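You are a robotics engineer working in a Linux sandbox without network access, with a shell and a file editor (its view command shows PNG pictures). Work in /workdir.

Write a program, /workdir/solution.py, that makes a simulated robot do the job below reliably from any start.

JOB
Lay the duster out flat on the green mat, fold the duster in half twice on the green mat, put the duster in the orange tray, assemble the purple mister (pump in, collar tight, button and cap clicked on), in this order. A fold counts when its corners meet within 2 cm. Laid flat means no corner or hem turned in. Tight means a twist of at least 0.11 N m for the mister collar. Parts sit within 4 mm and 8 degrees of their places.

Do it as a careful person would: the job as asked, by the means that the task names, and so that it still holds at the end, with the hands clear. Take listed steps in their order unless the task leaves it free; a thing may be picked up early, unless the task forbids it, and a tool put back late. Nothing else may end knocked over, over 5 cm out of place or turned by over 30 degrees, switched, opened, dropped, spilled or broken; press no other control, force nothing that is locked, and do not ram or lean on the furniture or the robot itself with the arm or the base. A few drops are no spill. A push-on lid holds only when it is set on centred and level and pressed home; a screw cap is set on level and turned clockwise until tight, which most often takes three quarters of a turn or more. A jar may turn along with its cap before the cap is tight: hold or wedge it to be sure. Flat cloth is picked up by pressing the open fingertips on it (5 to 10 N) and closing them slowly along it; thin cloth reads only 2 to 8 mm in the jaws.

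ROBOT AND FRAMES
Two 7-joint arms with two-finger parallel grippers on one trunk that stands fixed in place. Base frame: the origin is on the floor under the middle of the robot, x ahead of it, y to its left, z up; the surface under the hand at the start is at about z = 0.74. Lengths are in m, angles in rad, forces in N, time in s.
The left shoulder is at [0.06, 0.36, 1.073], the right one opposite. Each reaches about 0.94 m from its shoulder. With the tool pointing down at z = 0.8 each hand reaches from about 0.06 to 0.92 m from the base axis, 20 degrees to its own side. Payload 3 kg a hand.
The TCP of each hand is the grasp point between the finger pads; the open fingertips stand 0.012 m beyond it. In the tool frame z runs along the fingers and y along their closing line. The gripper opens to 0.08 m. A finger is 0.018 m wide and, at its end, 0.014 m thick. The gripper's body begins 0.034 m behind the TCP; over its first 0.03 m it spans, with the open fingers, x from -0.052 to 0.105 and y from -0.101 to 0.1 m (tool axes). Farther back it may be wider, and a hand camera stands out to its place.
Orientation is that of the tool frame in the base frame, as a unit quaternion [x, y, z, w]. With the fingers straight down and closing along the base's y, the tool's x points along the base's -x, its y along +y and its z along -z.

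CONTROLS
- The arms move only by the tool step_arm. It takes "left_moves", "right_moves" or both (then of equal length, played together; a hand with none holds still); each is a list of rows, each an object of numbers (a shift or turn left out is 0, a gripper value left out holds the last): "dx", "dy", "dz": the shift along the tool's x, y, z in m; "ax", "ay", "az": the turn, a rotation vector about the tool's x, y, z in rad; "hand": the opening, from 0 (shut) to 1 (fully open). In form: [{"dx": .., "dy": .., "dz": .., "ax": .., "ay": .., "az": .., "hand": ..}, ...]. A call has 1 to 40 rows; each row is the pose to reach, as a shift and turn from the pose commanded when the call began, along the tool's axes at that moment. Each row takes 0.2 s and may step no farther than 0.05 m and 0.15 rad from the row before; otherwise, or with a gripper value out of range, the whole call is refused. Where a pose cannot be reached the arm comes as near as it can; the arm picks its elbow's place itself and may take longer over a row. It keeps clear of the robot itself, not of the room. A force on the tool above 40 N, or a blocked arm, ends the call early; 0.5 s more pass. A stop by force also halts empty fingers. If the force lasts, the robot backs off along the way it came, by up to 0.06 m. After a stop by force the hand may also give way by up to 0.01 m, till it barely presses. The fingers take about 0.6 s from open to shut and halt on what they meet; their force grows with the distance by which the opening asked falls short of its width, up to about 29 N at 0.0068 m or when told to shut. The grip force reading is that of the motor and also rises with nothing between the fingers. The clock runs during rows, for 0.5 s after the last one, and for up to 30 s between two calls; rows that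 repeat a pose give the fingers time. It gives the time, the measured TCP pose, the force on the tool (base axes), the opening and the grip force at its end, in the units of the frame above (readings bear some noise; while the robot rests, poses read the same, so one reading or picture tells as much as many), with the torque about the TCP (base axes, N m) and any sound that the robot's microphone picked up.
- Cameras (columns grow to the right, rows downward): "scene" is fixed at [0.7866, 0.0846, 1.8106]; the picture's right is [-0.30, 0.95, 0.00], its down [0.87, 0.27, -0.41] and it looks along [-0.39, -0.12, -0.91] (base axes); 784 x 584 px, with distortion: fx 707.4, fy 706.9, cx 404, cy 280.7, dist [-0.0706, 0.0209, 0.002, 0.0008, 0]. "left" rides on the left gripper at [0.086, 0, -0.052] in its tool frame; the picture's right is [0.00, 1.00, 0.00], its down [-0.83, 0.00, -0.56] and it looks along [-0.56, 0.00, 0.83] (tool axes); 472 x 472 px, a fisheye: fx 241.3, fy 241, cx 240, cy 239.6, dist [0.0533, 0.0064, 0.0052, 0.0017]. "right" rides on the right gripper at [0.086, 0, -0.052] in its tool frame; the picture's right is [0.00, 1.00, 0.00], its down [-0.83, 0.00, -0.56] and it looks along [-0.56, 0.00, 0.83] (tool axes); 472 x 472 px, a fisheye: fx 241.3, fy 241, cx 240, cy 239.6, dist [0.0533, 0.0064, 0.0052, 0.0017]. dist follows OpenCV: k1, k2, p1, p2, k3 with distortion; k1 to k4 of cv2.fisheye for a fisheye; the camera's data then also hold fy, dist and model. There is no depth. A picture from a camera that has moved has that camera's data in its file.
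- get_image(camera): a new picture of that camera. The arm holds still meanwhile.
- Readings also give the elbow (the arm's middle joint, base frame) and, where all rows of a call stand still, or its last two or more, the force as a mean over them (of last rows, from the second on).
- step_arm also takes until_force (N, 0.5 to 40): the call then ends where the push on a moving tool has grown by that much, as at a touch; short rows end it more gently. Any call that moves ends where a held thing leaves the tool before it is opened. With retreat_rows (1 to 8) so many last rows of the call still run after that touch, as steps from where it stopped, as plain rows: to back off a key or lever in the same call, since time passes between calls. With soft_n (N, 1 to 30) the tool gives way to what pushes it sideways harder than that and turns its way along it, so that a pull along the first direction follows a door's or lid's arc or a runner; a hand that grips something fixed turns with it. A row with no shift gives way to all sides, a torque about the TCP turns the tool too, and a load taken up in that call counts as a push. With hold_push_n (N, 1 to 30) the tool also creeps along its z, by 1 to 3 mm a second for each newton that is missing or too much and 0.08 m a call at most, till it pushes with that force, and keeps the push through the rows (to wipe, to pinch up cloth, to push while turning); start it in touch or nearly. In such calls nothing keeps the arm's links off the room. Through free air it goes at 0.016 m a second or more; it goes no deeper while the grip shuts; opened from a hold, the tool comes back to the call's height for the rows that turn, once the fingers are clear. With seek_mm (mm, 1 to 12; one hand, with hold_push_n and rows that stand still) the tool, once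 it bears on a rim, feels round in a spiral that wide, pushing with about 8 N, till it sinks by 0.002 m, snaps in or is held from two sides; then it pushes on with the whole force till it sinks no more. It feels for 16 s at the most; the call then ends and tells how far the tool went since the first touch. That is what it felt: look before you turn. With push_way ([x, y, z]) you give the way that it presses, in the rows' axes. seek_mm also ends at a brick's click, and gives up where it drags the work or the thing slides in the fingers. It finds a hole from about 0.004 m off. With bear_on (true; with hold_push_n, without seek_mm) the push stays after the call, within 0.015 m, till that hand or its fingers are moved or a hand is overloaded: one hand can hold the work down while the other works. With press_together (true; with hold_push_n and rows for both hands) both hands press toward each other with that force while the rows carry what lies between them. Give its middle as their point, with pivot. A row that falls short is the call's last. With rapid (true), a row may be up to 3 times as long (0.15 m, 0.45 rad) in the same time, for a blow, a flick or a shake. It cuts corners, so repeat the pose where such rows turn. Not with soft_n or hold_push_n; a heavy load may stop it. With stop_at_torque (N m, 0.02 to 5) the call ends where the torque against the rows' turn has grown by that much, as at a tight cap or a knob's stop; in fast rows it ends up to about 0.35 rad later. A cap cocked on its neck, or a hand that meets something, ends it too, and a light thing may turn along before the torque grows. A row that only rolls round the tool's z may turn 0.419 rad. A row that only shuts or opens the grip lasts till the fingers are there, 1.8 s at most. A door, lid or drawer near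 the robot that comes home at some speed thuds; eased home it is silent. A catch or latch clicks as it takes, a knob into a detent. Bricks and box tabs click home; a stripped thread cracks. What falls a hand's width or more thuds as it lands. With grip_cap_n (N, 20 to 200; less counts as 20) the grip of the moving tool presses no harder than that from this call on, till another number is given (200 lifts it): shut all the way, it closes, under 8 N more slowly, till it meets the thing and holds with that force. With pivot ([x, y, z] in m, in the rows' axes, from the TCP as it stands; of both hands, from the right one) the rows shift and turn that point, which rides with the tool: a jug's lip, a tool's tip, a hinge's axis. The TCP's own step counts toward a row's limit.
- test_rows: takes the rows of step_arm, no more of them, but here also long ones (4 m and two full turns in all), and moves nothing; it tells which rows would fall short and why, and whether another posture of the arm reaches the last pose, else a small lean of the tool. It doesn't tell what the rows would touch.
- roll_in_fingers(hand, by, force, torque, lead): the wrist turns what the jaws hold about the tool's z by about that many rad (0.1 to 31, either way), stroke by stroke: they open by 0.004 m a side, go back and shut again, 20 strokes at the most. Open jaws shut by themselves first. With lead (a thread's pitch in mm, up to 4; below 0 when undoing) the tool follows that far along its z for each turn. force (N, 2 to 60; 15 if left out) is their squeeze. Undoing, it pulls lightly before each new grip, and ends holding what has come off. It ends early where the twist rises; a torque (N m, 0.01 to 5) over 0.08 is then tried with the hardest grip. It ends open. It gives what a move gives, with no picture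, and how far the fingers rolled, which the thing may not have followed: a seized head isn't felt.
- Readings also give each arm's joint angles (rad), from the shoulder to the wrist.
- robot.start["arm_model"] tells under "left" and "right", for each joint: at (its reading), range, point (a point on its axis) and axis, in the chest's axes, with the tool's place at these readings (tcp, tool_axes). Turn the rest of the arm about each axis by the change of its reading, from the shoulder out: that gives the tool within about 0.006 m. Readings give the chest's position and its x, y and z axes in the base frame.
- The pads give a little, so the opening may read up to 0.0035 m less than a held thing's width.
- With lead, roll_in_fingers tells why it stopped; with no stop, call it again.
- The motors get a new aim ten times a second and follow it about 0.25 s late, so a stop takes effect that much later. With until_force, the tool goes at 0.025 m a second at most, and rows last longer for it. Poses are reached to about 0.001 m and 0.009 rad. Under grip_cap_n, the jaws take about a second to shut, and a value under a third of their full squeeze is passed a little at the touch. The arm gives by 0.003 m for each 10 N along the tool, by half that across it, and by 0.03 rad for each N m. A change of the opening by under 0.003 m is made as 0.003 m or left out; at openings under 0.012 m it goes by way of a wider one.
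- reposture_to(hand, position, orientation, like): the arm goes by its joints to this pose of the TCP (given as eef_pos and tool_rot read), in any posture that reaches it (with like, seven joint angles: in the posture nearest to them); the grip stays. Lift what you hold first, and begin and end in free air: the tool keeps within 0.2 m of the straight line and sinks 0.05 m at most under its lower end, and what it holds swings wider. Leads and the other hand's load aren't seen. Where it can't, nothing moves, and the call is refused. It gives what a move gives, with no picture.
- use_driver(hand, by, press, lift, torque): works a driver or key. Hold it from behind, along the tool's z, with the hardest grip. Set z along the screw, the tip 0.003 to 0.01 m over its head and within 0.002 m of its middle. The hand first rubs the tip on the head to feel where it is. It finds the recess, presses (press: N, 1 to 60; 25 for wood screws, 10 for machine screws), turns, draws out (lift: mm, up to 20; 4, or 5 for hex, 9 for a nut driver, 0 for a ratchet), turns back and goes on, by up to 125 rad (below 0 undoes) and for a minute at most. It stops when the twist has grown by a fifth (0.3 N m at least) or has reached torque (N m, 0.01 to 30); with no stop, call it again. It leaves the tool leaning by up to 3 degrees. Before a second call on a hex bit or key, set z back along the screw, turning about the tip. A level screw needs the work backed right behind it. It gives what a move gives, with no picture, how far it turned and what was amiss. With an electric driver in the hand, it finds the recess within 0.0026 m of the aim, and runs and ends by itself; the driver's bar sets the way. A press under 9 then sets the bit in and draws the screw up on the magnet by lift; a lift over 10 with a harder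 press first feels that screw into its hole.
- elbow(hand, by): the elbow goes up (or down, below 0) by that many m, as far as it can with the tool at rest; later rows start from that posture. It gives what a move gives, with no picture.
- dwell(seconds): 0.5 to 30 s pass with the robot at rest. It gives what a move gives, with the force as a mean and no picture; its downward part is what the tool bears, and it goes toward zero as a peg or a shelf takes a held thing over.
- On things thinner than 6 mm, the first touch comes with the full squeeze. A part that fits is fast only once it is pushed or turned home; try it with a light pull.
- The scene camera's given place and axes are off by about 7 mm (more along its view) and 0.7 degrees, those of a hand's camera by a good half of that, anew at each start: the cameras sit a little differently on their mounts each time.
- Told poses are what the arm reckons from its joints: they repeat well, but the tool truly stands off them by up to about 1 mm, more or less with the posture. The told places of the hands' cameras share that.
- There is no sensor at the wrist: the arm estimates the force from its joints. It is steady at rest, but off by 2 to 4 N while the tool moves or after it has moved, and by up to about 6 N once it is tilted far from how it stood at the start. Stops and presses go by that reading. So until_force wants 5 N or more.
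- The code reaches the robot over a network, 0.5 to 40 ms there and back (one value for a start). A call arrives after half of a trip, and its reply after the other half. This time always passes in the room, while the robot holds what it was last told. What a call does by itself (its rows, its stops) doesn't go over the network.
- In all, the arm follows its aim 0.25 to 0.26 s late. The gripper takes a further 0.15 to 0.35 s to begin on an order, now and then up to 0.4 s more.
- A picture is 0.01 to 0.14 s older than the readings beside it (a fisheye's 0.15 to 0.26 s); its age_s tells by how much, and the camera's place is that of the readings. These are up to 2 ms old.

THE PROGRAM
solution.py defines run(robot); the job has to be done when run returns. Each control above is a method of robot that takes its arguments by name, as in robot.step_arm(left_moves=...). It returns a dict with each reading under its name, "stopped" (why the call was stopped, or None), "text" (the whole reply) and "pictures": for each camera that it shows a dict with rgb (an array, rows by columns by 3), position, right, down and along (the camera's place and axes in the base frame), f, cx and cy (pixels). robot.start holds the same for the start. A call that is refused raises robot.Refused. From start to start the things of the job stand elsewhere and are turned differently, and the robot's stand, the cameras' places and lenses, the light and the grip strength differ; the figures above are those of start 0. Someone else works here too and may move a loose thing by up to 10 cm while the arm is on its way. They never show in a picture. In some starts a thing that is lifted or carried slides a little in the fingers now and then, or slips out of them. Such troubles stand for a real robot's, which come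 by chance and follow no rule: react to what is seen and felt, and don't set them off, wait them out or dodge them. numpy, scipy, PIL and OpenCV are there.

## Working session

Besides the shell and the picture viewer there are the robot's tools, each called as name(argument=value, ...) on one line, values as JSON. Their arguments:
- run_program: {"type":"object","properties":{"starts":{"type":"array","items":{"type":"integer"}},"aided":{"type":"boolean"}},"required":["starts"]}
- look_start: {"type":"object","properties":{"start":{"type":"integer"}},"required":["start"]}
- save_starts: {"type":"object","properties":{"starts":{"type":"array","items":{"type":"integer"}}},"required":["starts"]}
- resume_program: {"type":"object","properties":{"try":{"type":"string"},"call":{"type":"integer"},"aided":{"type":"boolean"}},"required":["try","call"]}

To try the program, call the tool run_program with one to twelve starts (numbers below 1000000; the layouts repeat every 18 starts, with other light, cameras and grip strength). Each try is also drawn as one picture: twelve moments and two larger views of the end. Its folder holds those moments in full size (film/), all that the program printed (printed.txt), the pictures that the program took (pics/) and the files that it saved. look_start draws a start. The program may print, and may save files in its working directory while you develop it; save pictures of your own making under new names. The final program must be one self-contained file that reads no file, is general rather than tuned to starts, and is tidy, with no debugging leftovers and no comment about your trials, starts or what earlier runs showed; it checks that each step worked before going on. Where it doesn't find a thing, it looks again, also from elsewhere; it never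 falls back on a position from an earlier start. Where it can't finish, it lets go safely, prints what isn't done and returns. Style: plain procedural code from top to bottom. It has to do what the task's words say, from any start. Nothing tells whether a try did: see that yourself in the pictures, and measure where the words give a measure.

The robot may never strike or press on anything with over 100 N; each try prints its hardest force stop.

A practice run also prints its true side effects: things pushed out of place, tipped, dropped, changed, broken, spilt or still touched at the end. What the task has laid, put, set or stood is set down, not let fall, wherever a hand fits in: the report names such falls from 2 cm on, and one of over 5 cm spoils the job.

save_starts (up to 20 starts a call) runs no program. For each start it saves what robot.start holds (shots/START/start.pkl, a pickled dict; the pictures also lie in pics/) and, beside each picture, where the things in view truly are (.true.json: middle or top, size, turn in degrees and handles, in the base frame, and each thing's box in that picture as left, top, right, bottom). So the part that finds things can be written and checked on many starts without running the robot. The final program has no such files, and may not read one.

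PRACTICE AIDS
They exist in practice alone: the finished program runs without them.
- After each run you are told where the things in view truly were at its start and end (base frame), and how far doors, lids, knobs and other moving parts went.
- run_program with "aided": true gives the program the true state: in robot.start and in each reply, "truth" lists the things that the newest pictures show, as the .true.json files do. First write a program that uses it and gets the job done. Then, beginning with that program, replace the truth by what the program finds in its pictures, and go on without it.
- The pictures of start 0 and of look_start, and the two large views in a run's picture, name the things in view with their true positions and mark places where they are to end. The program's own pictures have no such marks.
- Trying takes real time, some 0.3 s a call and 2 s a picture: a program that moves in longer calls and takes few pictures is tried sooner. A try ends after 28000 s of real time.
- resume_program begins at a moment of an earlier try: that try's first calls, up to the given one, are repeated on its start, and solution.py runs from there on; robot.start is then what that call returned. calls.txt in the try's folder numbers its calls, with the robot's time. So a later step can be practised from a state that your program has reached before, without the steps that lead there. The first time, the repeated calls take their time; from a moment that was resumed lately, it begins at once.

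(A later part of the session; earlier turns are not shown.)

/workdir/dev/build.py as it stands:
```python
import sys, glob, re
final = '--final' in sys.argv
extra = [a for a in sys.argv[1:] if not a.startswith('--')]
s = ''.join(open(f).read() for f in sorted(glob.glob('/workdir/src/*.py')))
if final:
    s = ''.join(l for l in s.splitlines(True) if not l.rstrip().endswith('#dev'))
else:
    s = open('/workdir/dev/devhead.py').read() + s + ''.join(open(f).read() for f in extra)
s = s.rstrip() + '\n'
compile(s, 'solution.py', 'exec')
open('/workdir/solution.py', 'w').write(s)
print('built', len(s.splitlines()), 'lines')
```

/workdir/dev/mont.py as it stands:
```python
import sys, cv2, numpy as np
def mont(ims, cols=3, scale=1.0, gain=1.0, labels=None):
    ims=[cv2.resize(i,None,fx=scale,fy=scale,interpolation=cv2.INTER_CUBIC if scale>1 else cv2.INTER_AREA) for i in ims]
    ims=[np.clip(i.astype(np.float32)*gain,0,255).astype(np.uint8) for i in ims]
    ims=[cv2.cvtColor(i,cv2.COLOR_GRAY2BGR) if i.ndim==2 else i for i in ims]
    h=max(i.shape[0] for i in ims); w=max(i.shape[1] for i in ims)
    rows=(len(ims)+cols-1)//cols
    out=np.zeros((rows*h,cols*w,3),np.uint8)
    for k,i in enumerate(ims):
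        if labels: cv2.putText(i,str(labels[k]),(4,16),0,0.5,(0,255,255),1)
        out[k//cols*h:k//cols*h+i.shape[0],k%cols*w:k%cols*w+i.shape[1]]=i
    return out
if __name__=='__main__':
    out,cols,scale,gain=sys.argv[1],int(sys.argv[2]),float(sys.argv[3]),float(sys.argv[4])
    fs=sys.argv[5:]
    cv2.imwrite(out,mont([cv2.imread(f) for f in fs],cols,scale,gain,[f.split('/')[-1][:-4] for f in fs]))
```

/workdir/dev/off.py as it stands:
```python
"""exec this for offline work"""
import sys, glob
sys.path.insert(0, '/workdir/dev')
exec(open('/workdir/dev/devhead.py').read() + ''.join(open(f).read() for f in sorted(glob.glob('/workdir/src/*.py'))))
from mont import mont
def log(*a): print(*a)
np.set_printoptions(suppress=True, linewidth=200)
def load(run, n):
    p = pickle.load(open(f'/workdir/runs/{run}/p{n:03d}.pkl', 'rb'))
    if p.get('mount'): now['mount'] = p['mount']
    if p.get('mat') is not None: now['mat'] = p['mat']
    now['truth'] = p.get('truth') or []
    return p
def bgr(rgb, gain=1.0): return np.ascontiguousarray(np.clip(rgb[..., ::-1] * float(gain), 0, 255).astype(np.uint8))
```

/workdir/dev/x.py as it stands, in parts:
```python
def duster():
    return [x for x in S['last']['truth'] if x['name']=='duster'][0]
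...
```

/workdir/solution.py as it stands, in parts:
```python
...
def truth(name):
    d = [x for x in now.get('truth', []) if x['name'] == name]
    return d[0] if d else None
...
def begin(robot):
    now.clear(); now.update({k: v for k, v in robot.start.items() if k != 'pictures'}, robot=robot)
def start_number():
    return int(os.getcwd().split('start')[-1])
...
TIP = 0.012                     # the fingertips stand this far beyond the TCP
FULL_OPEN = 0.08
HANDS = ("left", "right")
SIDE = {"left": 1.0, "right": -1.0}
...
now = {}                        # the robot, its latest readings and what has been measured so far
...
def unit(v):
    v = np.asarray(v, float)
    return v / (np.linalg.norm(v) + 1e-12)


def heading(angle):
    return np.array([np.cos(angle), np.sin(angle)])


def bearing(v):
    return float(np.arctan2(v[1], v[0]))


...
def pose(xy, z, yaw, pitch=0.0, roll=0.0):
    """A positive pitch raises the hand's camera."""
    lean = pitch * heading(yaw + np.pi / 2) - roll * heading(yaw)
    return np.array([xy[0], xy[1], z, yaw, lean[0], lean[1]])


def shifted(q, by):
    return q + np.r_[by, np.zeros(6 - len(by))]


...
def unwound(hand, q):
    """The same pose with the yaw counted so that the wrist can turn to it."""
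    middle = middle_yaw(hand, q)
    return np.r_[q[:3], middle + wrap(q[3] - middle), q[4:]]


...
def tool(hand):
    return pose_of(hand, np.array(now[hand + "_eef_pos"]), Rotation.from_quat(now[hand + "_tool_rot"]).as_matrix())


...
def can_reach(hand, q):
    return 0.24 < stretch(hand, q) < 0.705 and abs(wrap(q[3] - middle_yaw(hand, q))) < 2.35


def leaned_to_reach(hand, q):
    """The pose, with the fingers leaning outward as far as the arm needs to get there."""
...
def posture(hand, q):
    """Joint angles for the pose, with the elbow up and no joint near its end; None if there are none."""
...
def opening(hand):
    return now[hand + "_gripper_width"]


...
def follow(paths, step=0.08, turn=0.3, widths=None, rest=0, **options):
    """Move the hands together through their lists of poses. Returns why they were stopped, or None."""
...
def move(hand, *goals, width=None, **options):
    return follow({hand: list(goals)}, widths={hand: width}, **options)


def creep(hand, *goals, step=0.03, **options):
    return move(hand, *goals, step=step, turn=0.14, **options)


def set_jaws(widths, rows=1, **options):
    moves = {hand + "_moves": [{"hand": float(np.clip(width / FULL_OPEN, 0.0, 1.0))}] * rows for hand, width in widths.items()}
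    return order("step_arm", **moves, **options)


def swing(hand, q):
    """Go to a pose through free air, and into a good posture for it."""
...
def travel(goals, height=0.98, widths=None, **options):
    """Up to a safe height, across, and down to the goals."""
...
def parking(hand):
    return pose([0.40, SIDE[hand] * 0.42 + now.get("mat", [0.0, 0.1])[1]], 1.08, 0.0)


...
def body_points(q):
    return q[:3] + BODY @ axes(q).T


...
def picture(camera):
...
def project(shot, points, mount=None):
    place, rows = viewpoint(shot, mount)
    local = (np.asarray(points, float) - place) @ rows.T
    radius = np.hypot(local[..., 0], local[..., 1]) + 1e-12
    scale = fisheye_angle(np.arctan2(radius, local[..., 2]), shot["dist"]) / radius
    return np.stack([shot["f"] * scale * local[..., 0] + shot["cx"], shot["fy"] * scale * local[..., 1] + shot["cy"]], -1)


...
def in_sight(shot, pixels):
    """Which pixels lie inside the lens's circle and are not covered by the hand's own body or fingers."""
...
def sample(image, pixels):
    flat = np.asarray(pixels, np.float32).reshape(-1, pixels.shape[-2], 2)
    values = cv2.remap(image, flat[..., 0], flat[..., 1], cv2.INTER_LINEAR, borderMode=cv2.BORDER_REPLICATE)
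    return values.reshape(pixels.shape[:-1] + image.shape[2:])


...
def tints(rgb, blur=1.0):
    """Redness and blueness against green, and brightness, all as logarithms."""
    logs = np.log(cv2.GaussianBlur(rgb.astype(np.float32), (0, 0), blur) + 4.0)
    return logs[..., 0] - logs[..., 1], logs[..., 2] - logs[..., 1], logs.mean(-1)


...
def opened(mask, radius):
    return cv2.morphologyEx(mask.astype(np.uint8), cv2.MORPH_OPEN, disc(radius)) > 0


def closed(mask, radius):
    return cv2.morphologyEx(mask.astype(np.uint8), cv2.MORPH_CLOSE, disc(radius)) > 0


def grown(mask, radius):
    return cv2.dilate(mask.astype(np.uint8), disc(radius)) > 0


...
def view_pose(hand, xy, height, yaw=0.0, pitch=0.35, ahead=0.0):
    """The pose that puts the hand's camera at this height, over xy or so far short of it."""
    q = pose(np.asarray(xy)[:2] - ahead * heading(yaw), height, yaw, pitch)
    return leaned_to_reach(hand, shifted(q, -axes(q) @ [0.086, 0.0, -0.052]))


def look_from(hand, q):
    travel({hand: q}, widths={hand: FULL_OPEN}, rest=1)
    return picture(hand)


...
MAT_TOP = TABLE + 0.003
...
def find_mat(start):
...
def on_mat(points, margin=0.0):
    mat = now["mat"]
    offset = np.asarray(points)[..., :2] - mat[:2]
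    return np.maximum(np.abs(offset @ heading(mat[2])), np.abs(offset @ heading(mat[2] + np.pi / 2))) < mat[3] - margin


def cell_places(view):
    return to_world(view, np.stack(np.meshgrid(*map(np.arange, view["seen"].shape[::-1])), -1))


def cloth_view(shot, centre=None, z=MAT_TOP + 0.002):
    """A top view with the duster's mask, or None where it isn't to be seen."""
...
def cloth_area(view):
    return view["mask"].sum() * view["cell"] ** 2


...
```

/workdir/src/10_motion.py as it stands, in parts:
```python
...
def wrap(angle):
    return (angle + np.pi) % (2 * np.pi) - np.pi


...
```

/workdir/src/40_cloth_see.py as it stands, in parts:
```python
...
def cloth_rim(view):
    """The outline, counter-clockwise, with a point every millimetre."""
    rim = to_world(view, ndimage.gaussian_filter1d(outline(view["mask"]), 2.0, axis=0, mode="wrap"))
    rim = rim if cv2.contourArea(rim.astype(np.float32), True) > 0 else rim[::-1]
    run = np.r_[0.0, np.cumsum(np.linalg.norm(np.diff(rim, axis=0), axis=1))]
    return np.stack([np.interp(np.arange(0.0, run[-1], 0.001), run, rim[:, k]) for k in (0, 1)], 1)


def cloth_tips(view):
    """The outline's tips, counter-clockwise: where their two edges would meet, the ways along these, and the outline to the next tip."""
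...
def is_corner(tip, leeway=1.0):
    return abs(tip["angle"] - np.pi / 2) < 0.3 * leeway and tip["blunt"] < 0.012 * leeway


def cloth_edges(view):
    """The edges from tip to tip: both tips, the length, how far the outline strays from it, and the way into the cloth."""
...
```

```bash
cd /workdir && cp src/50_cloth_move.py dev/old50.py && cat > src/50_cloth_move.py <<'EOF'
# ---------------------------------------------------------------- handling the duster

DUSTER = 0.30                   # its side
WIDE = 0.056                    # the opening for a pinch that can be smoothed out again
HEM_INSET, END_INSET = 0.042, 0.02
TOUCH = MAT_TOP + TIP + 0.002   # the TCP's height with the fingertips on one layer
LIGHT = (0.002, 0.0, -0.002, -0.003)
FIRM = (-0.002, -0.003, -0.0035)
CLUTTER = 0.803                 # beside the mat the hands stay above this height


def at_mat(x, y):
    mat = now["mat"]
    return mat[:2] + x * heading(mat[2]) + y * heading(mat[2] + np.pi / 2)


def is_clear(q):
    """Whether the hand's body keeps off the bottle and above what stands beside the mat."""
    points = body_points(q)
    beside = np.abs((points[:, :2] - now["mat"][:2]) @ heading(now["mat"][2] + np.pi / 2)) > now["mat"][3]
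    near = np.linalg.norm(points[:, :2] - now["bottle"][:2], axis=1) < 0.036
    return not ((beside & (points[:, 2] < CLUTTER)) | (near & (points[:, 2] < 0.885))).any()


def reachable(hand, q):
    """The pose, leaning as far as the arm needs, and raised so that the hand's body clears the mat."""
    q = leaned_to_reach(hand, q)
    return shifted(q, [0, 0, max(0.0, MAT_TOP + 0.012 - body_points(q)[:, 2].min())])


def pinch_pose(hand, xy, yaws, pitches=(0.1, 0.0, 0.25, -0.12, -0.25, 0.4)):
    """The first pose with one of these yaws and pitches in which the hand can pinch at xy; None if there is none."""
    for yaw in yaws:
        for pitch in pitches:
            q = unwound(hand, pose(xy, TOUCH, yaw, pitch))
            if can_reach(hand, q) and is_clear(q):
                return q
    return None


def hem_pinch(hand, tip, along, inward):
    """The pose that pinches a corner with a ridge along its hem; along leads from the tip along that hem."""
    return pinch_pose(hand, tip + END_INSET * along + HEM_INSET * inward, bearing(along) + np.array([0.0, 0.12, -0.12]))


def holding(hands, least=0.0009):
    return all(least < opening(hand) < 0.02 for hand in hands)


def pinch(poses, heights=FIRM, width=WIDE, least=0.0017):
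    """Set the open fingertips on the cloth and close them, at each of these heights in turn till all hands have cloth."""
    if any(q is None for q in poses.values()):
        log("MISS no pinch pose", poses)  #dev
        return False
    if travel({hand: shifted(q, [0, 0, 0.04]) for hand, q in poses.items()}, widths=dict.fromkeys(poses, width), rest=1):
        return False
    empty = list(poses)
    for number, height in enumerate(heights):
        if number:
            set_jaws(dict.fromkeys(empty, width))
        else:
            follow({hand: [shifted(poses[hand], [0, 0, 0.012])] for hand in empty}, 0.03, 0.14)
        follow({hand: [shifted(poses[hand], [0, 0, height])] for hand in empty}, 0.005, 0.14)
        if set_jaws(dict.fromkeys(empty, 0.0))["stopped"]:
            set_jaws(dict.fromkeys(empty, 0.0))
        log("PINCH", height, [(hand, float(tool(hand)[2].round(4)), opening(hand), now[hand + "_force"][2]) for hand in empty])  #dev
        empty = [hand for hand in poses if not holding([hand], least)]
        if not empty:
            break
    return holding(poses)


def lift(hands, by=0.08):
    return follow({hand: [leaned_to_reach(hand, shifted(tool(hand), [0, 0, by]))] for hand in hands}, 0.04, 0.14)


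def let_go(hands, width=0.04):
    set_jaws(dict.fromkeys(hands, width))
    lift(hands)


def look_at_duster():
    travel({"right": parking("right")})
    return cloth_view(look_from("left", view_pose("left", now["mat"][:2], 1.14, 0.0, 0.4)))


def hanging_shape(shots, top):
    """The points under the hand at which all the pictures show the duster."""
    line = np.arange(-0.15, 0.15, 0.004)
    points = np.stack(np.meshgrid(top[0] + line, top[1] + line, top[2] - np.arange(0.1, 0.42, 0.004), indexing="ij"), -1)
    votes, empty = 0, False
    for shot in shots:
        red, blue, _ = tints(shot["rgb"])
        woven = grown(closed(opened((red > 0.3) & (blue > -0.2) & (blue < 0.25), 1), 13), 1)
        pixels = project(shot, points)
        seen, hit = in_sight(shot, pixels), sample(woven.astype(np.uint8), pixels) > 0
        votes, empty = votes + (seen & hit), empty | (seen & ~hit)
    labels, count = ndimage.label((votes >= 2) & ~empty, np.ones((3, 3, 3)))
    sizes = np.bincount(labels.ravel())[1:]
    return points[labels == 1 + np.argmax(sizes)] if count and sizes.max() > 300 else None


def take_any_edge(view, attempt):
    """The left hand pinches the outline: of a heap anywhere, else a little way from a corner."""
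    depth = ndimage.distance_transform_edt(view["mask"]) * view["cell"]
    places = cell_places(view)
    middle, ring = places[view["mask"]].mean(0), places[np.abs(depth - 0.026) < 0.001]
    spots = [tip["at"] + 0.09 * tip[way] for tip in cloth_tips(view) if is_corner(tip) for way in ("ahead", "behind")]
    way = heading((2.2, 1.0, 3.3, 0.2)[attempt % 4])
    spread = cloth_area(view) > 0.4 * DUSTER ** 2
    if spread and spots:
        spot = ring[np.argmin(np.linalg.norm(ring - max(spots, key=lambda spot: spot @ way), axis=1))]
    else:
        spot = ring[np.argmax(ring @ way)]
    yaws = bearing(middle - spot) + np.add.outer([0.0, 0.3, -0.3, 0.7, -0.7, 1.2, -1.2], [0.0, np.pi]).ravel()
    return pinch({"left": pinch_pose("left", spot, yaws)}, *((FIRM, 0.045) if spread and attempt else (LIGHT, 0.034)))


def take_lowest_corner():
    """The left hand hangs the duster up and the right one takes its lowest point, which is a corner."""
    top = leaned_to_reach("left", pose(at_mat(-0.05, 0.0), 1.36, -1.2))
    move("left", shifted(tool("left"), [0, 0, 0.12]), unwound("left", top), step=0.06)
    shots = []
    for yaw in (0.6, 2.1, 1.35):
        swing("right", view_pose("right", top[:2], 1.13, yaw, -0.75, 0.28))
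        set_jaws({"right": FULL_OPEN})
        shots.append(picture("right"))
    shape = hanging_shape(shots, top)
    if shape is None or not holding(["left"]):
        return False
    lowest = shape[:, 2].min()
    grip = shape[np.abs(shape[:, 2] - lowest - 0.022) < 0.005].mean(0)
    log("HANG", top[:3], "lowest", shape[shape[:, 2] < lowest + 0.003].mean(0), "grip", grip, truth("duster"))  #dev
    goal = pose(grip[:2], grip[2], 1.7, -1.3)
    swing("right", shifted(goal, np.r_[-0.11 * heading(1.7), -0.01]))
    creep("right", shifted(goal, np.r_[-0.02 * heading(1.7), -0.01]), goal, rest=1)
    set_jaws({"right": 0.0})
    log("TAKEN", opening("left"), opening("right"), truth("duster"))  #dev
    return holding(HANDS)


def held_pair(middle, way, z, span, pitch=0.0):
    """The two hands' poses, side by side and facing this way, with their cameras outward."""
    return {hand: reachable(hand, pose(middle + SIDE[hand] * span / 2 * heading(way + np.pi / 2), z, way - SIDE[hand] * np.pi / 2, pitch))
            for hand in HANDS}


def move_pair(steps, *limits, hands=HANDS, **options):
    return follow({hand: [unwound(hand, step[hand]) for step in steps] for hand in hands}, *limits, **options)


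def hands_apart():
    return float(np.linalg.norm(tool("left")[:3] - tool("right")[:3]))


def laying_arc(start, end, high, low):
    """Places and heights along which hanging cloth is drawn onto a top, its lower end first and always a little taut."""
    return [(start + (end - start) * share, low + (high - low) * (1 - share ** 1.5)) for share in np.linspace(0.0, 1.0, 12)]


def lay_down(start, end, way, high, low, span, pitch=0.0, rows=12):
    """Both hands hang the duster up and draw it onto the mat. Tells whether they still hold it."""
    arc = [held_pair(middle, way, z, span, pitch) for middle, z in laying_arc(start, end, high, low)]
    ready = [held_pair(middle, way, high + 0.04, span, pitch) for middle in ((2 * start + end) / 3, start)]
    stop = move_pair(ready + arc[:1], 0.05, 0.2, rest=2)
    log("READY", stop, opening("left"), opening("right"), truth("duster"))  #dev
    if stop or not holding(HANDS):
        return False
    stop = move_pair(arc[1:rows], 0.045, 0.14)
    log("LAID", stop, opening("left"), opening("right"), truth("duster"))  #dev
    return not stop and holding(HANDS)


def smooth_out(hands, forward, drag):
    """Set the pinched hem down with its flap ahead, open the ridge with the fingertips on it, and draw the slack out."""
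    down = {hand: np.r_[tool(hand)[:2] - 0.016 * forward, TOUCH - 0.0015, tool(hand)[3:]] for hand in hands}
    follow({hand: [q] for hand, q in down.items()}, 0.005, 0.14)
    log("DOWN", truth("duster"))  #dev
    follow({hand: [shifted(q, drag * forward)] for hand, q in down.items()}, 0.008, 0.14, dict.fromkeys(hands, WIDE), rest=2)
    log("OPENED", [(opening(h), now[h + "_force"]) for h in hands], truth("duster"))  #dev
    lift(hands)


def give_up_grips():
    """Lower whatever the hands hold onto the middle of the mat, and let go."""
    for hand in ("right", "left"):
        if holding([hand]) and not (hand == "right" and holding(["left"])):
            other = "left" if hand == "right" else "right"
            let_go([other])
            travel({other: parking(other)}, 1.08)
            yaw = -SIDE[hand] * 1.2
            steps = [unwound(hand, reachable(hand, pose(at_mat(x, 0.0), z, yaw))) for x, z in ((0.06, 1.17), (0.04, 1.0), (-0.06, 0.78))]
            move(hand, *steps, step=0.05)
        let_go([hand])


def take_second_corner():
    """Laid down by both hands, the duster is a triangle. Its tip is the corner next to the right hand's."""
    span, way = np.clip(hands_apart(), 0.22, 0.3), 0.26
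    end = at_mat(-0.11, -0.11) + span / 2 * heading(way + np.pi / 2)
    move_pair([held_pair(end + 0.12 * heading(way), way, 1.15, span)], 0.05, 0.2)
    if not lay_down(end + 0.27 * heading(way), end, way, 1.01, 0.8, span):
        return False
    set_jaws({"left": 0.04})
    aside = shifted(pose(at_mat(-0.11, -0.11), 0.815, np.pi / 2), [0, 0, 0, 0, 0.1, -0.35])
    follow({"left": [shifted(tool("left"), [0, 0, 0.1])], "right": [aside]}, 0.04, 0.14)
    view = cloth_view(look_from("left", view_pose("left", at_mat(0.01, 0.1), 1.14, -0.3, 0.4)))
    tips = [] if view is None else [tip for tip in cloth_tips(view) if is_corner(tip, 1.6)]
    tips = [tip for tip in tips if 0.2 < np.linalg.norm(tip["at"] - aside[:2]) < 0.34 and tip["behind"] @ unit(aside[:2] - tip["at"]) > 0.92]
    log("APEX", now["npic"], [(t["at"] - now["mat"][:2], t["angle"], np.linalg.norm(t["at"] - aside[:2])) for t in tips], truth("duster"))  #dev
    if not tips:
        return False
    tip = min(tips, key=lambda tip: bearing(tip["at"] - aside[:2]))
    inward = heading(bearing(tip["behind"]) - np.pi / 2)
    return pinch({"left": hem_pinch("left", tip["at"], tip["behind"], inward)}) and not lift(HANDS, 0.1)


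def lay_out_left_side():
    """Held by two neighbouring corners, the duster is laid down aslant, so that the hem on its left lies smooth."""
    way, span = np.pi / 4, 0.235
    forward = heading(way)
    end = at_mat(0.0, 0.135) - span / 2 * heading(way + np.pi / 2)
    arc = [held_pair(middle, way, z, span) for middle, z in laying_arc(end - 0.26 * forward, end, 1.0, TOUCH + 0.016)]
    if not lay_down(end - 0.26 * forward, end, way, 1.0, TOUCH + 0.016, span, rows=9):
        return False
    set_jaws({"right": 0.04})
    follow({"left": [unwound("left", step["left"]) for step in arc[9:]],
            "right": [reachable("right", shifted(tool("right"), by)) for by in ([0, 0, 0.03], [0, -0.02, 0.07], [-0.02, -0.05, 0.1])]}, 0.045, 0.14)
    smooth_out(["left"], forward, 0.04)
    return True


def clean_hem(view):
    """The edge that faces the robot best among those that are whole, straight hems; None if there is none."""
    hems = [edge for edge in cloth_edges(view) if abs(edge["length"] - DUSTER) < 0.016 and edge["stray"] < 0.016
            and abs(edge["inward"]) < 1.1 and all(is_corner(tip, 1.6) for tip in edge["tips"])]
    return min(hems, key=lambda edge: abs(edge["length"] - DUSTER) + 0.005 * abs(edge["inward"]), default=None)


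def spread_out(hem):
    """Both hands take the hem by its corners, hang the duster up and draw it onto the mat."""
    tips = dict(zip(HANDS, (tip["at"] for tip in hem["tips"])))
    along = unit(tips["right"] - tips["left"])
    if not pinch({hand: hem_pinch(hand, tips[hand], SIDE[hand] * along, heading(hem["inward"])) for hand in HANDS}):
        return False
    span = hands_apart() - 0.002
    start = at_mat(min(0.2, 0.845 - now["mat"][0]), 0.02)
    if lift(HANDS, 0.12) or not lay_down(start, at_mat(-0.09, 0.02), 0.0, 1.0, TOUCH + 0.016, span, 0.1):
        return False
    smooth_out(HANDS, -heading(0.0), 0.05)
    return True


def is_square(view, sides, slack):
    """Whether the duster lies on the mat with four clean corners and sides of these lengths."""
    edges = cloth_edges(view)
    lengths = np.sort([edge["length"] for edge in edges])
    return (len(edges) == 4 and all(is_corner(edge["tips"][0]) and edge["stray"] < slack + 0.004 for edge in edges)
            and np.abs(lengths - np.repeat(sorted(sides), 2)).max() < slack and on_mat(cloth_rim(view), -0.004).all())


def lay_flat():
    """Returns the view of the flat duster, or None."""
    passes = 0
    for attempt in range(14):
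        view = look_at_duster()
        show(view)  #dev
        if view is None:
            return None
        if is_square(view, (DUSTER, DUSTER), 0.011):
            return view
        hem = clean_hem(view) if passes < 2 else None
        passes = passes + 1 if hem else 0
        if hem:
            done = spread_out(hem)
        else:
            done = take_any_edge(view, attempt) and take_lowest_corner() and take_second_corner() and lay_out_left_side()
        if not done:
            log("MISS")  #dev
            give_up_grips()
        if attempt >= now.get("most", 99): return None  #dev
    return None


def fold_up(view, facing, middle, way, pitches, width, least, layers):
    """Both hands lift the line between the middles of two hems, so that the halves hang together, and lay them down backward."""
    edges = sorted(cloth_edges(view), key=lambda edge: np.sin(edge["inward"] - facing))
    ends = {hand: (edge["tips"][0]["at"] + edge["tips"][1]["at"]) / 2 for hand, edge in zip(HANDS, (edges[0], edges[-1]))}
    across = unit(ends["left"] - ends["right"])
    poses = {hand: pinch_pose(hand, ends[hand] - SIDE[hand] * 0.017 * across, [bearing(-SIDE[hand] * across)], pitches) for hand in HANDS}
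    log("FOLD", poses)  #dev
    if not pinch(poses, FIRM, width, least):
        return False
    log("GRIPPED", truth("duster"))  #dev
    span = hands_apart() - 0.002
    hang = MAT_TOP + TIP + (DUSTER - width) / 2
    end, low = middle - (DUSTER / 4 - width / 2) * heading(way), TOUCH + 0.002 * layers + 0.002
    if lift(HANDS, hang - TOUCH + 0.03) or not lay_down(end + 0.165 * heading(way), end, way, hang + 0.008, low, span, pitches[0]):
        return False
    set_jaws(dict.fromkeys(HANDS, 0.03))
    if now.get("sweep"):
        move_pair([held_pair(end - 0.03 * heading(way), way, low, span, pitches[0])], 0.015, 0.14)
    lift(HANDS)
    return True


EOF
cat > dev/e15.py <<'EOF'
def show(v,tag='flat?'):
    if v is None: log('LOOK',now['npic'],tag,'call',now['calls'],'t',now['time'],0); return
    log('LOOK',now['npic'],tag,'call',now['calls'],'t',now['time'],round(cloth_area(v)/0.09,3),[(round(e['length'],3),round(e['stray'],3)) for e in cloth_edges(v)],truth('duster'))
def run(robot):
    begin(robot); k=start_number(); now['sweep']=k%2; now['tray']=truth('duster tray'); now['most']=2
    find_mat(robot.start); now['bottle']=at_mat(-0.085,-0.256)
    v=lay_flat()
    if v is None: show(look_at_duster(),'end'); return
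    if not fold_up(v,0.0,at_mat(-0.025,-0.005),np.pi/4,(0.12,0.25,0.0),0.045,0.0017,2):
        log('MISS fold1'); give_up_grips(); show(look_at_duster(),'f1fail'); return
    v=look_at_duster(); show(v,'fold1')
    if not fold_up(v,-np.pi/4,at_mat(0.0,0.0),-np.pi/4,(-0.3,-0.2),0.05,0.003,4):
        log('MISS fold2'); give_up_grips(); show(look_at_duster(),'f2fail'); return
    show(look_at_duster(),'fold2')
EOF
python3 dev/build.py dev/e15.py && python3 -c "
import ast;ast.parse(open('solution.py').read())" && cat > dev/k3.py <<'EOF'
exec(open('/workdir/dev/off.py').read())
s=pickle.load(open('/workdir/shots/0/start.pkl','rb')); now.update({k:v for k,v in s.items() if k!='pictures'})
for cx,cy in ((.475,.068),(.525,.218),(.675,.168),(.575,.018)):
    now['mat']=np.array([cx,cy,0,.195]); now['bottle']=at_mat(-0.085,-0.256)
    way,span=np.pi/4,0.235; f=heading(way); end=at_mat(0.0,0.135)-span/2*heading(way+np.pi/2)
    arc=[held_pair(m,way,z,span) for m,z in laying_arc(end-0.26*f,end,1.0,TOUCH+0.016)]
    print(cx,cy,[(i,h[0],np.round(arc[i][h][:3]-[cx,cy,0],2).tolist(),np.linalg.norm(arc[i][h][4:]).round(2),posture(h,arc[i][h]) is not None,is_clear(arc[i][h])) for i,h in((0,'left'),(0,'right'),(8,'right'),(11,'left'))])
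    B,D=at_mat(-0.17,-0.04),at_mat(0.04,0.17); al=unit(B-D)
    print('  ',hem_pinch('left',D,al,heading(-np.pi/4)),hem_pinch('right',B,-al,heading(-np.pi/4)))
    B,D=at_mat(-0.17,-0.13),at_mat(-0.17,0.17); al=unit(B-D)
    print('  ',hem_pinch('left',D,al,heading(0)),hem_pinch('right',B,-al,heading(0)))
EOF
python3 dev/k3.py
```

```text
built 908 lines
0.475 0.068 [(0, 'l', [-0.18, -0.05, 1.0], np.float64(0.0), True, True), (0, 'r', [-0.02, -0.22, 1.0], np.float64(0.0), True, True), (8, 'r', [0.12, -0.08, 0.86], np.float64(0.0), True, True), (11, 'l', [0.0, 0.14, 0.77], np.float64(0.0), True, True)]
   [ 0.53055635  0.19415938  0.757      -2.23619449  0.31466841 -0.24694896] [ 0.34884062  0.01244365  0.757       0.78539816 -0.07071068  0.07071068]
   [ 0.347       0.218       0.757      -1.57079633  0.1         0.        ] [ 0.347      -0.042       0.757       1.57079633 -0.1         0.        ]
0.525 0.218 [(0, 'l', [-0.18, -0.05, 1.0], np.float64(0.0), True, True), (0, 'r', [-0.02, -0.22, 1.0], np.float64(0.0), True, True), (8, 'r', [0.12, -0.08, 0.86], np.float64(0.0), True, True), (11, 'l', [0.0, 0.13, 0.77], np.float64(0.0), True, True)]
   [ 0.58055635  0.34415938  0.757      -2.23619449  0.31466841 -0.24694896] [ 0.39884062  0.16244365  0.757       0.78539816 -0.07071068  0.07071068]
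   [ 0.397       0.368       0.757      -1.57079633  0.1         0.        ] [ 0.397       0.108       0.757       1.57079633 -0.1         0.        ]
0.675 0.168 [(0, 'l', [-0.18, -0.05, 1.0], np.float64(0.0), True, True), (0, 'r', [-0.02, -0.22, 1.0], np.float64(0.0), True, True), (8, 'r', [0.12, -0.08, 0.86], np.float64(0.46), True, True), (11, 'l', [0.0, 0.14, 0.77], np.float64(0.0), True, True)]
   [ 0.73055635  0.29415938  0.757      -2.23619449  0.31466841 -0.24694896] [ 0.54884062  0.11244365  0.757       0.78539816 -0.07071068  0.07071068]
   [ 0.547       0.318       0.757      -1.57079633  0.1         0.        ] [ 0.547       0.058       0.757       1.57079633 -0.1         0.        ]
0.575 0.018 [(0, 'l', [-0.18, -0.05, 1.0], np.float64(0.0), True, True), (0, 'r', [-0.02, -0.22, 1.0], np.float64(0.0), True, True), (8, 'r', [0.12, -0.08, 0.86], np.float64(0.0), True, True), (11, 'l', [0.0, 0.14, 0.77], np.float64(0.0), True, True)]
   [ 0.63055635  0.14415938  0.757      -2.23619449  0.31466841 -0.24694896] [ 0.44884062 -0.03755635  0.757       0.78539816 -0.07071068  0.07071068]
   [ 0.447       0.168       0.757      -1.57079633  0.1         0.        ] [ 0.447      -0.092       0.757       1.57079633 -0.1         0.        ]
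```

```bash
cd /workdir && cat dev/raw.py dev/mont.py; python3 dev/raw.py 4 0.8 0 017_start4:1,2,3,4,5,6,7,8 008_start9:9,10,11,12
```

```text
exec(open('/workdir/dev/off.py').read())
# raw.py cols scale flip run:n,n ...
ims=[];lab=[]
for a in sys.argv[4:]:
    run,ns=a.split(':')
    for n in ns.split(','):
        if not os.path.exists(f'/workdir/runs/{run}/p{int(n):03d}.pkl'): continue
        p=load(run,int(n)); im=bgr(p['rgb'],min(2.0,210/np.percentile(p['rgb'],97)))
        d=truth('duster')
        if d and p['camera']!='scene':
            for i,c in enumerate(d['own_corners']):
                q=project(p,np.array(c)); 
                if np.abs(q).max()<2000: cv2.circle(im,tuple(int(x) for x in q),4,[(255,255,0),(0,255,255),(255,0,0),(0,255,0)][i],-1)
        if sys.argv[3]=='1': im=np.ascontiguousarray(im[::-1,::-1])
        ims.append(im); lab.append(f'{run[9:]}:{n}')
cv2.imwrite('/workdir/v/a.png',mont(ims,int(sys.argv[1]),float(sys.argv[2]),1,lab))
import sys, cv2, numpy as np
def mont(ims, cols=3, scale=1.0, gain=1.0, labels=None):
    ims=[cv2.resize(i,None,fx=scale,fy=scale,interpolation=cv2.INTER_CUBIC if scale>1 else cv2.INTER_AREA) for i in ims]
    ims=[np.clip(i.astype(np.float32)*gain,0,255).astype(np.uint8) for i in ims]
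    ims=[cv2.cvtColor(i,cv2.COLOR_GRAY2BGR) if i.ndim==2 else i for i in ims]
    h=max(i.shape[0] for i in ims); w=max(i.shape[1] for i in ims)
    rows=(len(ims)+cols-1)//cols
    out=np.zeros((rows*h,cols*w,3),np.uint8)
    for k,i in enumerate(ims):
        if labels: cv2.putText(i,str(labels[k]),(4,16),0,0.5,(0,255,255),1)
        out[k//cols*h:k//cols*h+i.shape[0],k%cols*w:k%cols*w+i.shape[1]]=i
    return out
if __name__=='__main__':
    out,cols,scale,gain=sys.argv[1],int(sys.argv[2]),float(sys.argv[3]),float(sys.argv[4])
    fs=sys.argv[5:]
    cv2.imwrite(out,mont([cv2.imread(f) for f in fs],cols,scale,gain,[f.split('/')[-1][:-4] for f in fs]))
```

View /workdir/v/a.png

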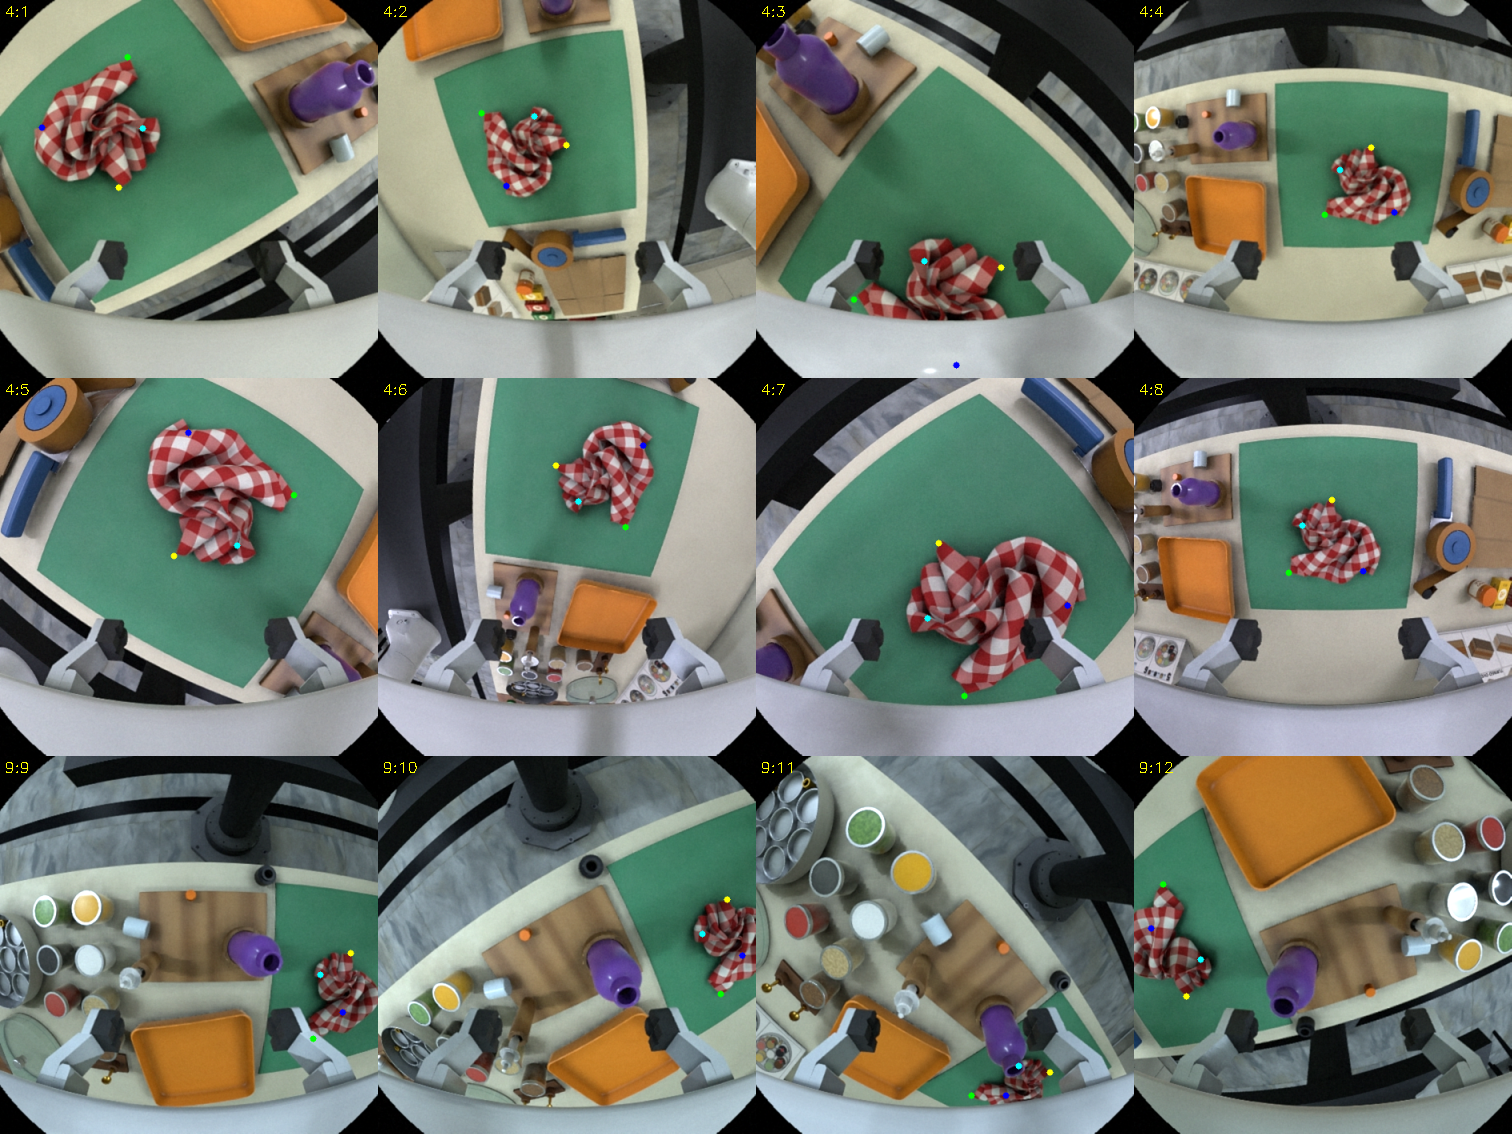

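```bash
cd /workdir && python3 - <<'EOF'
s=open('src/50_cloth_move.py').read()
a=s.index('def held_pair'); b=s.index('def move_pair')
s=s[:a]+'''def held_pair(middle, way, z, span, pitch=0.0, rise=0.0):
    """The two hands' poses, side by side and facing this way, with their cameras outward; the right one higher by rise."""
    return {hand: reachable(hand, pose(middle + SIDE[hand] * span / 2 * heading(way + np.pi / 2), z + rise * (hand == "right"),
                                       way - SIDE[hand] * np.pi / 2, pitch)) for hand in HANDS}


'''+s[b:]
a=s.index('def lay_down'); b=s.index('def smooth_out')
s=s[:a]+'''def lay_down(start, end, way, high, low, span, pitch=0.0, rise=0.0, rows=12):
    """Both hands hang the duster up and draw it onto the mat. Tells whether they still hold it."""
    here, facing = (tool("left") + tool("right"))[:2] / 2, wrap(bearing(tool("left") - tool("right")) - np.pi / 2)
    ready = [held_pair(here + (start - here) * share, facing + (way - facing) * share, high + 0.05, span, pitch, rise)
             for share in np.linspace(0.1, 1.0, 6)]
    arc = [held_pair(middle, way, z, span, pitch, rise) for middle, z in laying_arc(start, end, high, low)]
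    stop = move_pair(ready + arc[:1], 0.05, 0.2, rest=2)
    log("READY", stop, opening("left"), opening("right"), truth("duster"))  #dev
    if stop or not holding(HANDS):
        return False
    stop = move_pair(arc[1:rows], 0.045, 0.14)
    log("LAID", stop, opening("left"), opening("right"), truth("duster"))  #dev
    return not stop and holding(HANDS)


'''+s[b:]
a=s.index('def lay_out_left_side'); b=s.index('def clean_hem')
s=s[:a]+'''def lay_out_left_side():
    """Held by two neighbouring corners, the duster is laid down aslant, so that the hem under the left hand lies smooth."""
    way, span = 1.13, 0.225
    end = at_mat(-0.05, 0.102) - span / 2 * heading(way + np.pi / 2)
    start = end - 0.255 * heading(way)
    if not lay_down(start, end, way, 1.0, TOUCH + 0.016, span, rise=0.05, rows=10):
        return False
    set_jaws({"right": 0.04})
    arc = [held_pair(middle, way, z, span)["left"] for middle, z in laying_arc(start, end, 1.0, TOUCH + 0.016)[10:]]
    follow({"left": [unwound("left", q) for q in arc],
            "right": [reachable("right", shifted(tool("right"), by)) for by in ([0, 0, 0.03], [0, -0.04, 0.08])]}, 0.045, 0.14)
    smooth_out(["left"], heading(way), 0.04)
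    return True


'''+s[b:]
s=s.replace('> now["mat"][3]\n    near','> now["mat"][3] + 0.006\n    near')
s=s.replace('np.array([0.0, 0.12, -0.12]))','np.array([0.0, 0.12, -0.12, 0.24, -0.24]))')
s=s.replace('''def pinch_pose(hand, xy, yaws, pitches=(0.1, 0.0, 0.25, -0.12, -0.25, 0.4)):''','''def pinch_pose(hand, xy, yaws, pitches=(0.1, 0.0, 0.22, -0.12, -0.25)):''')
open('src/50_cloth_move.py','w').write(s)
EOF
python3 dev/build.py dev/e15.py
```

```text
built 910 lines
```

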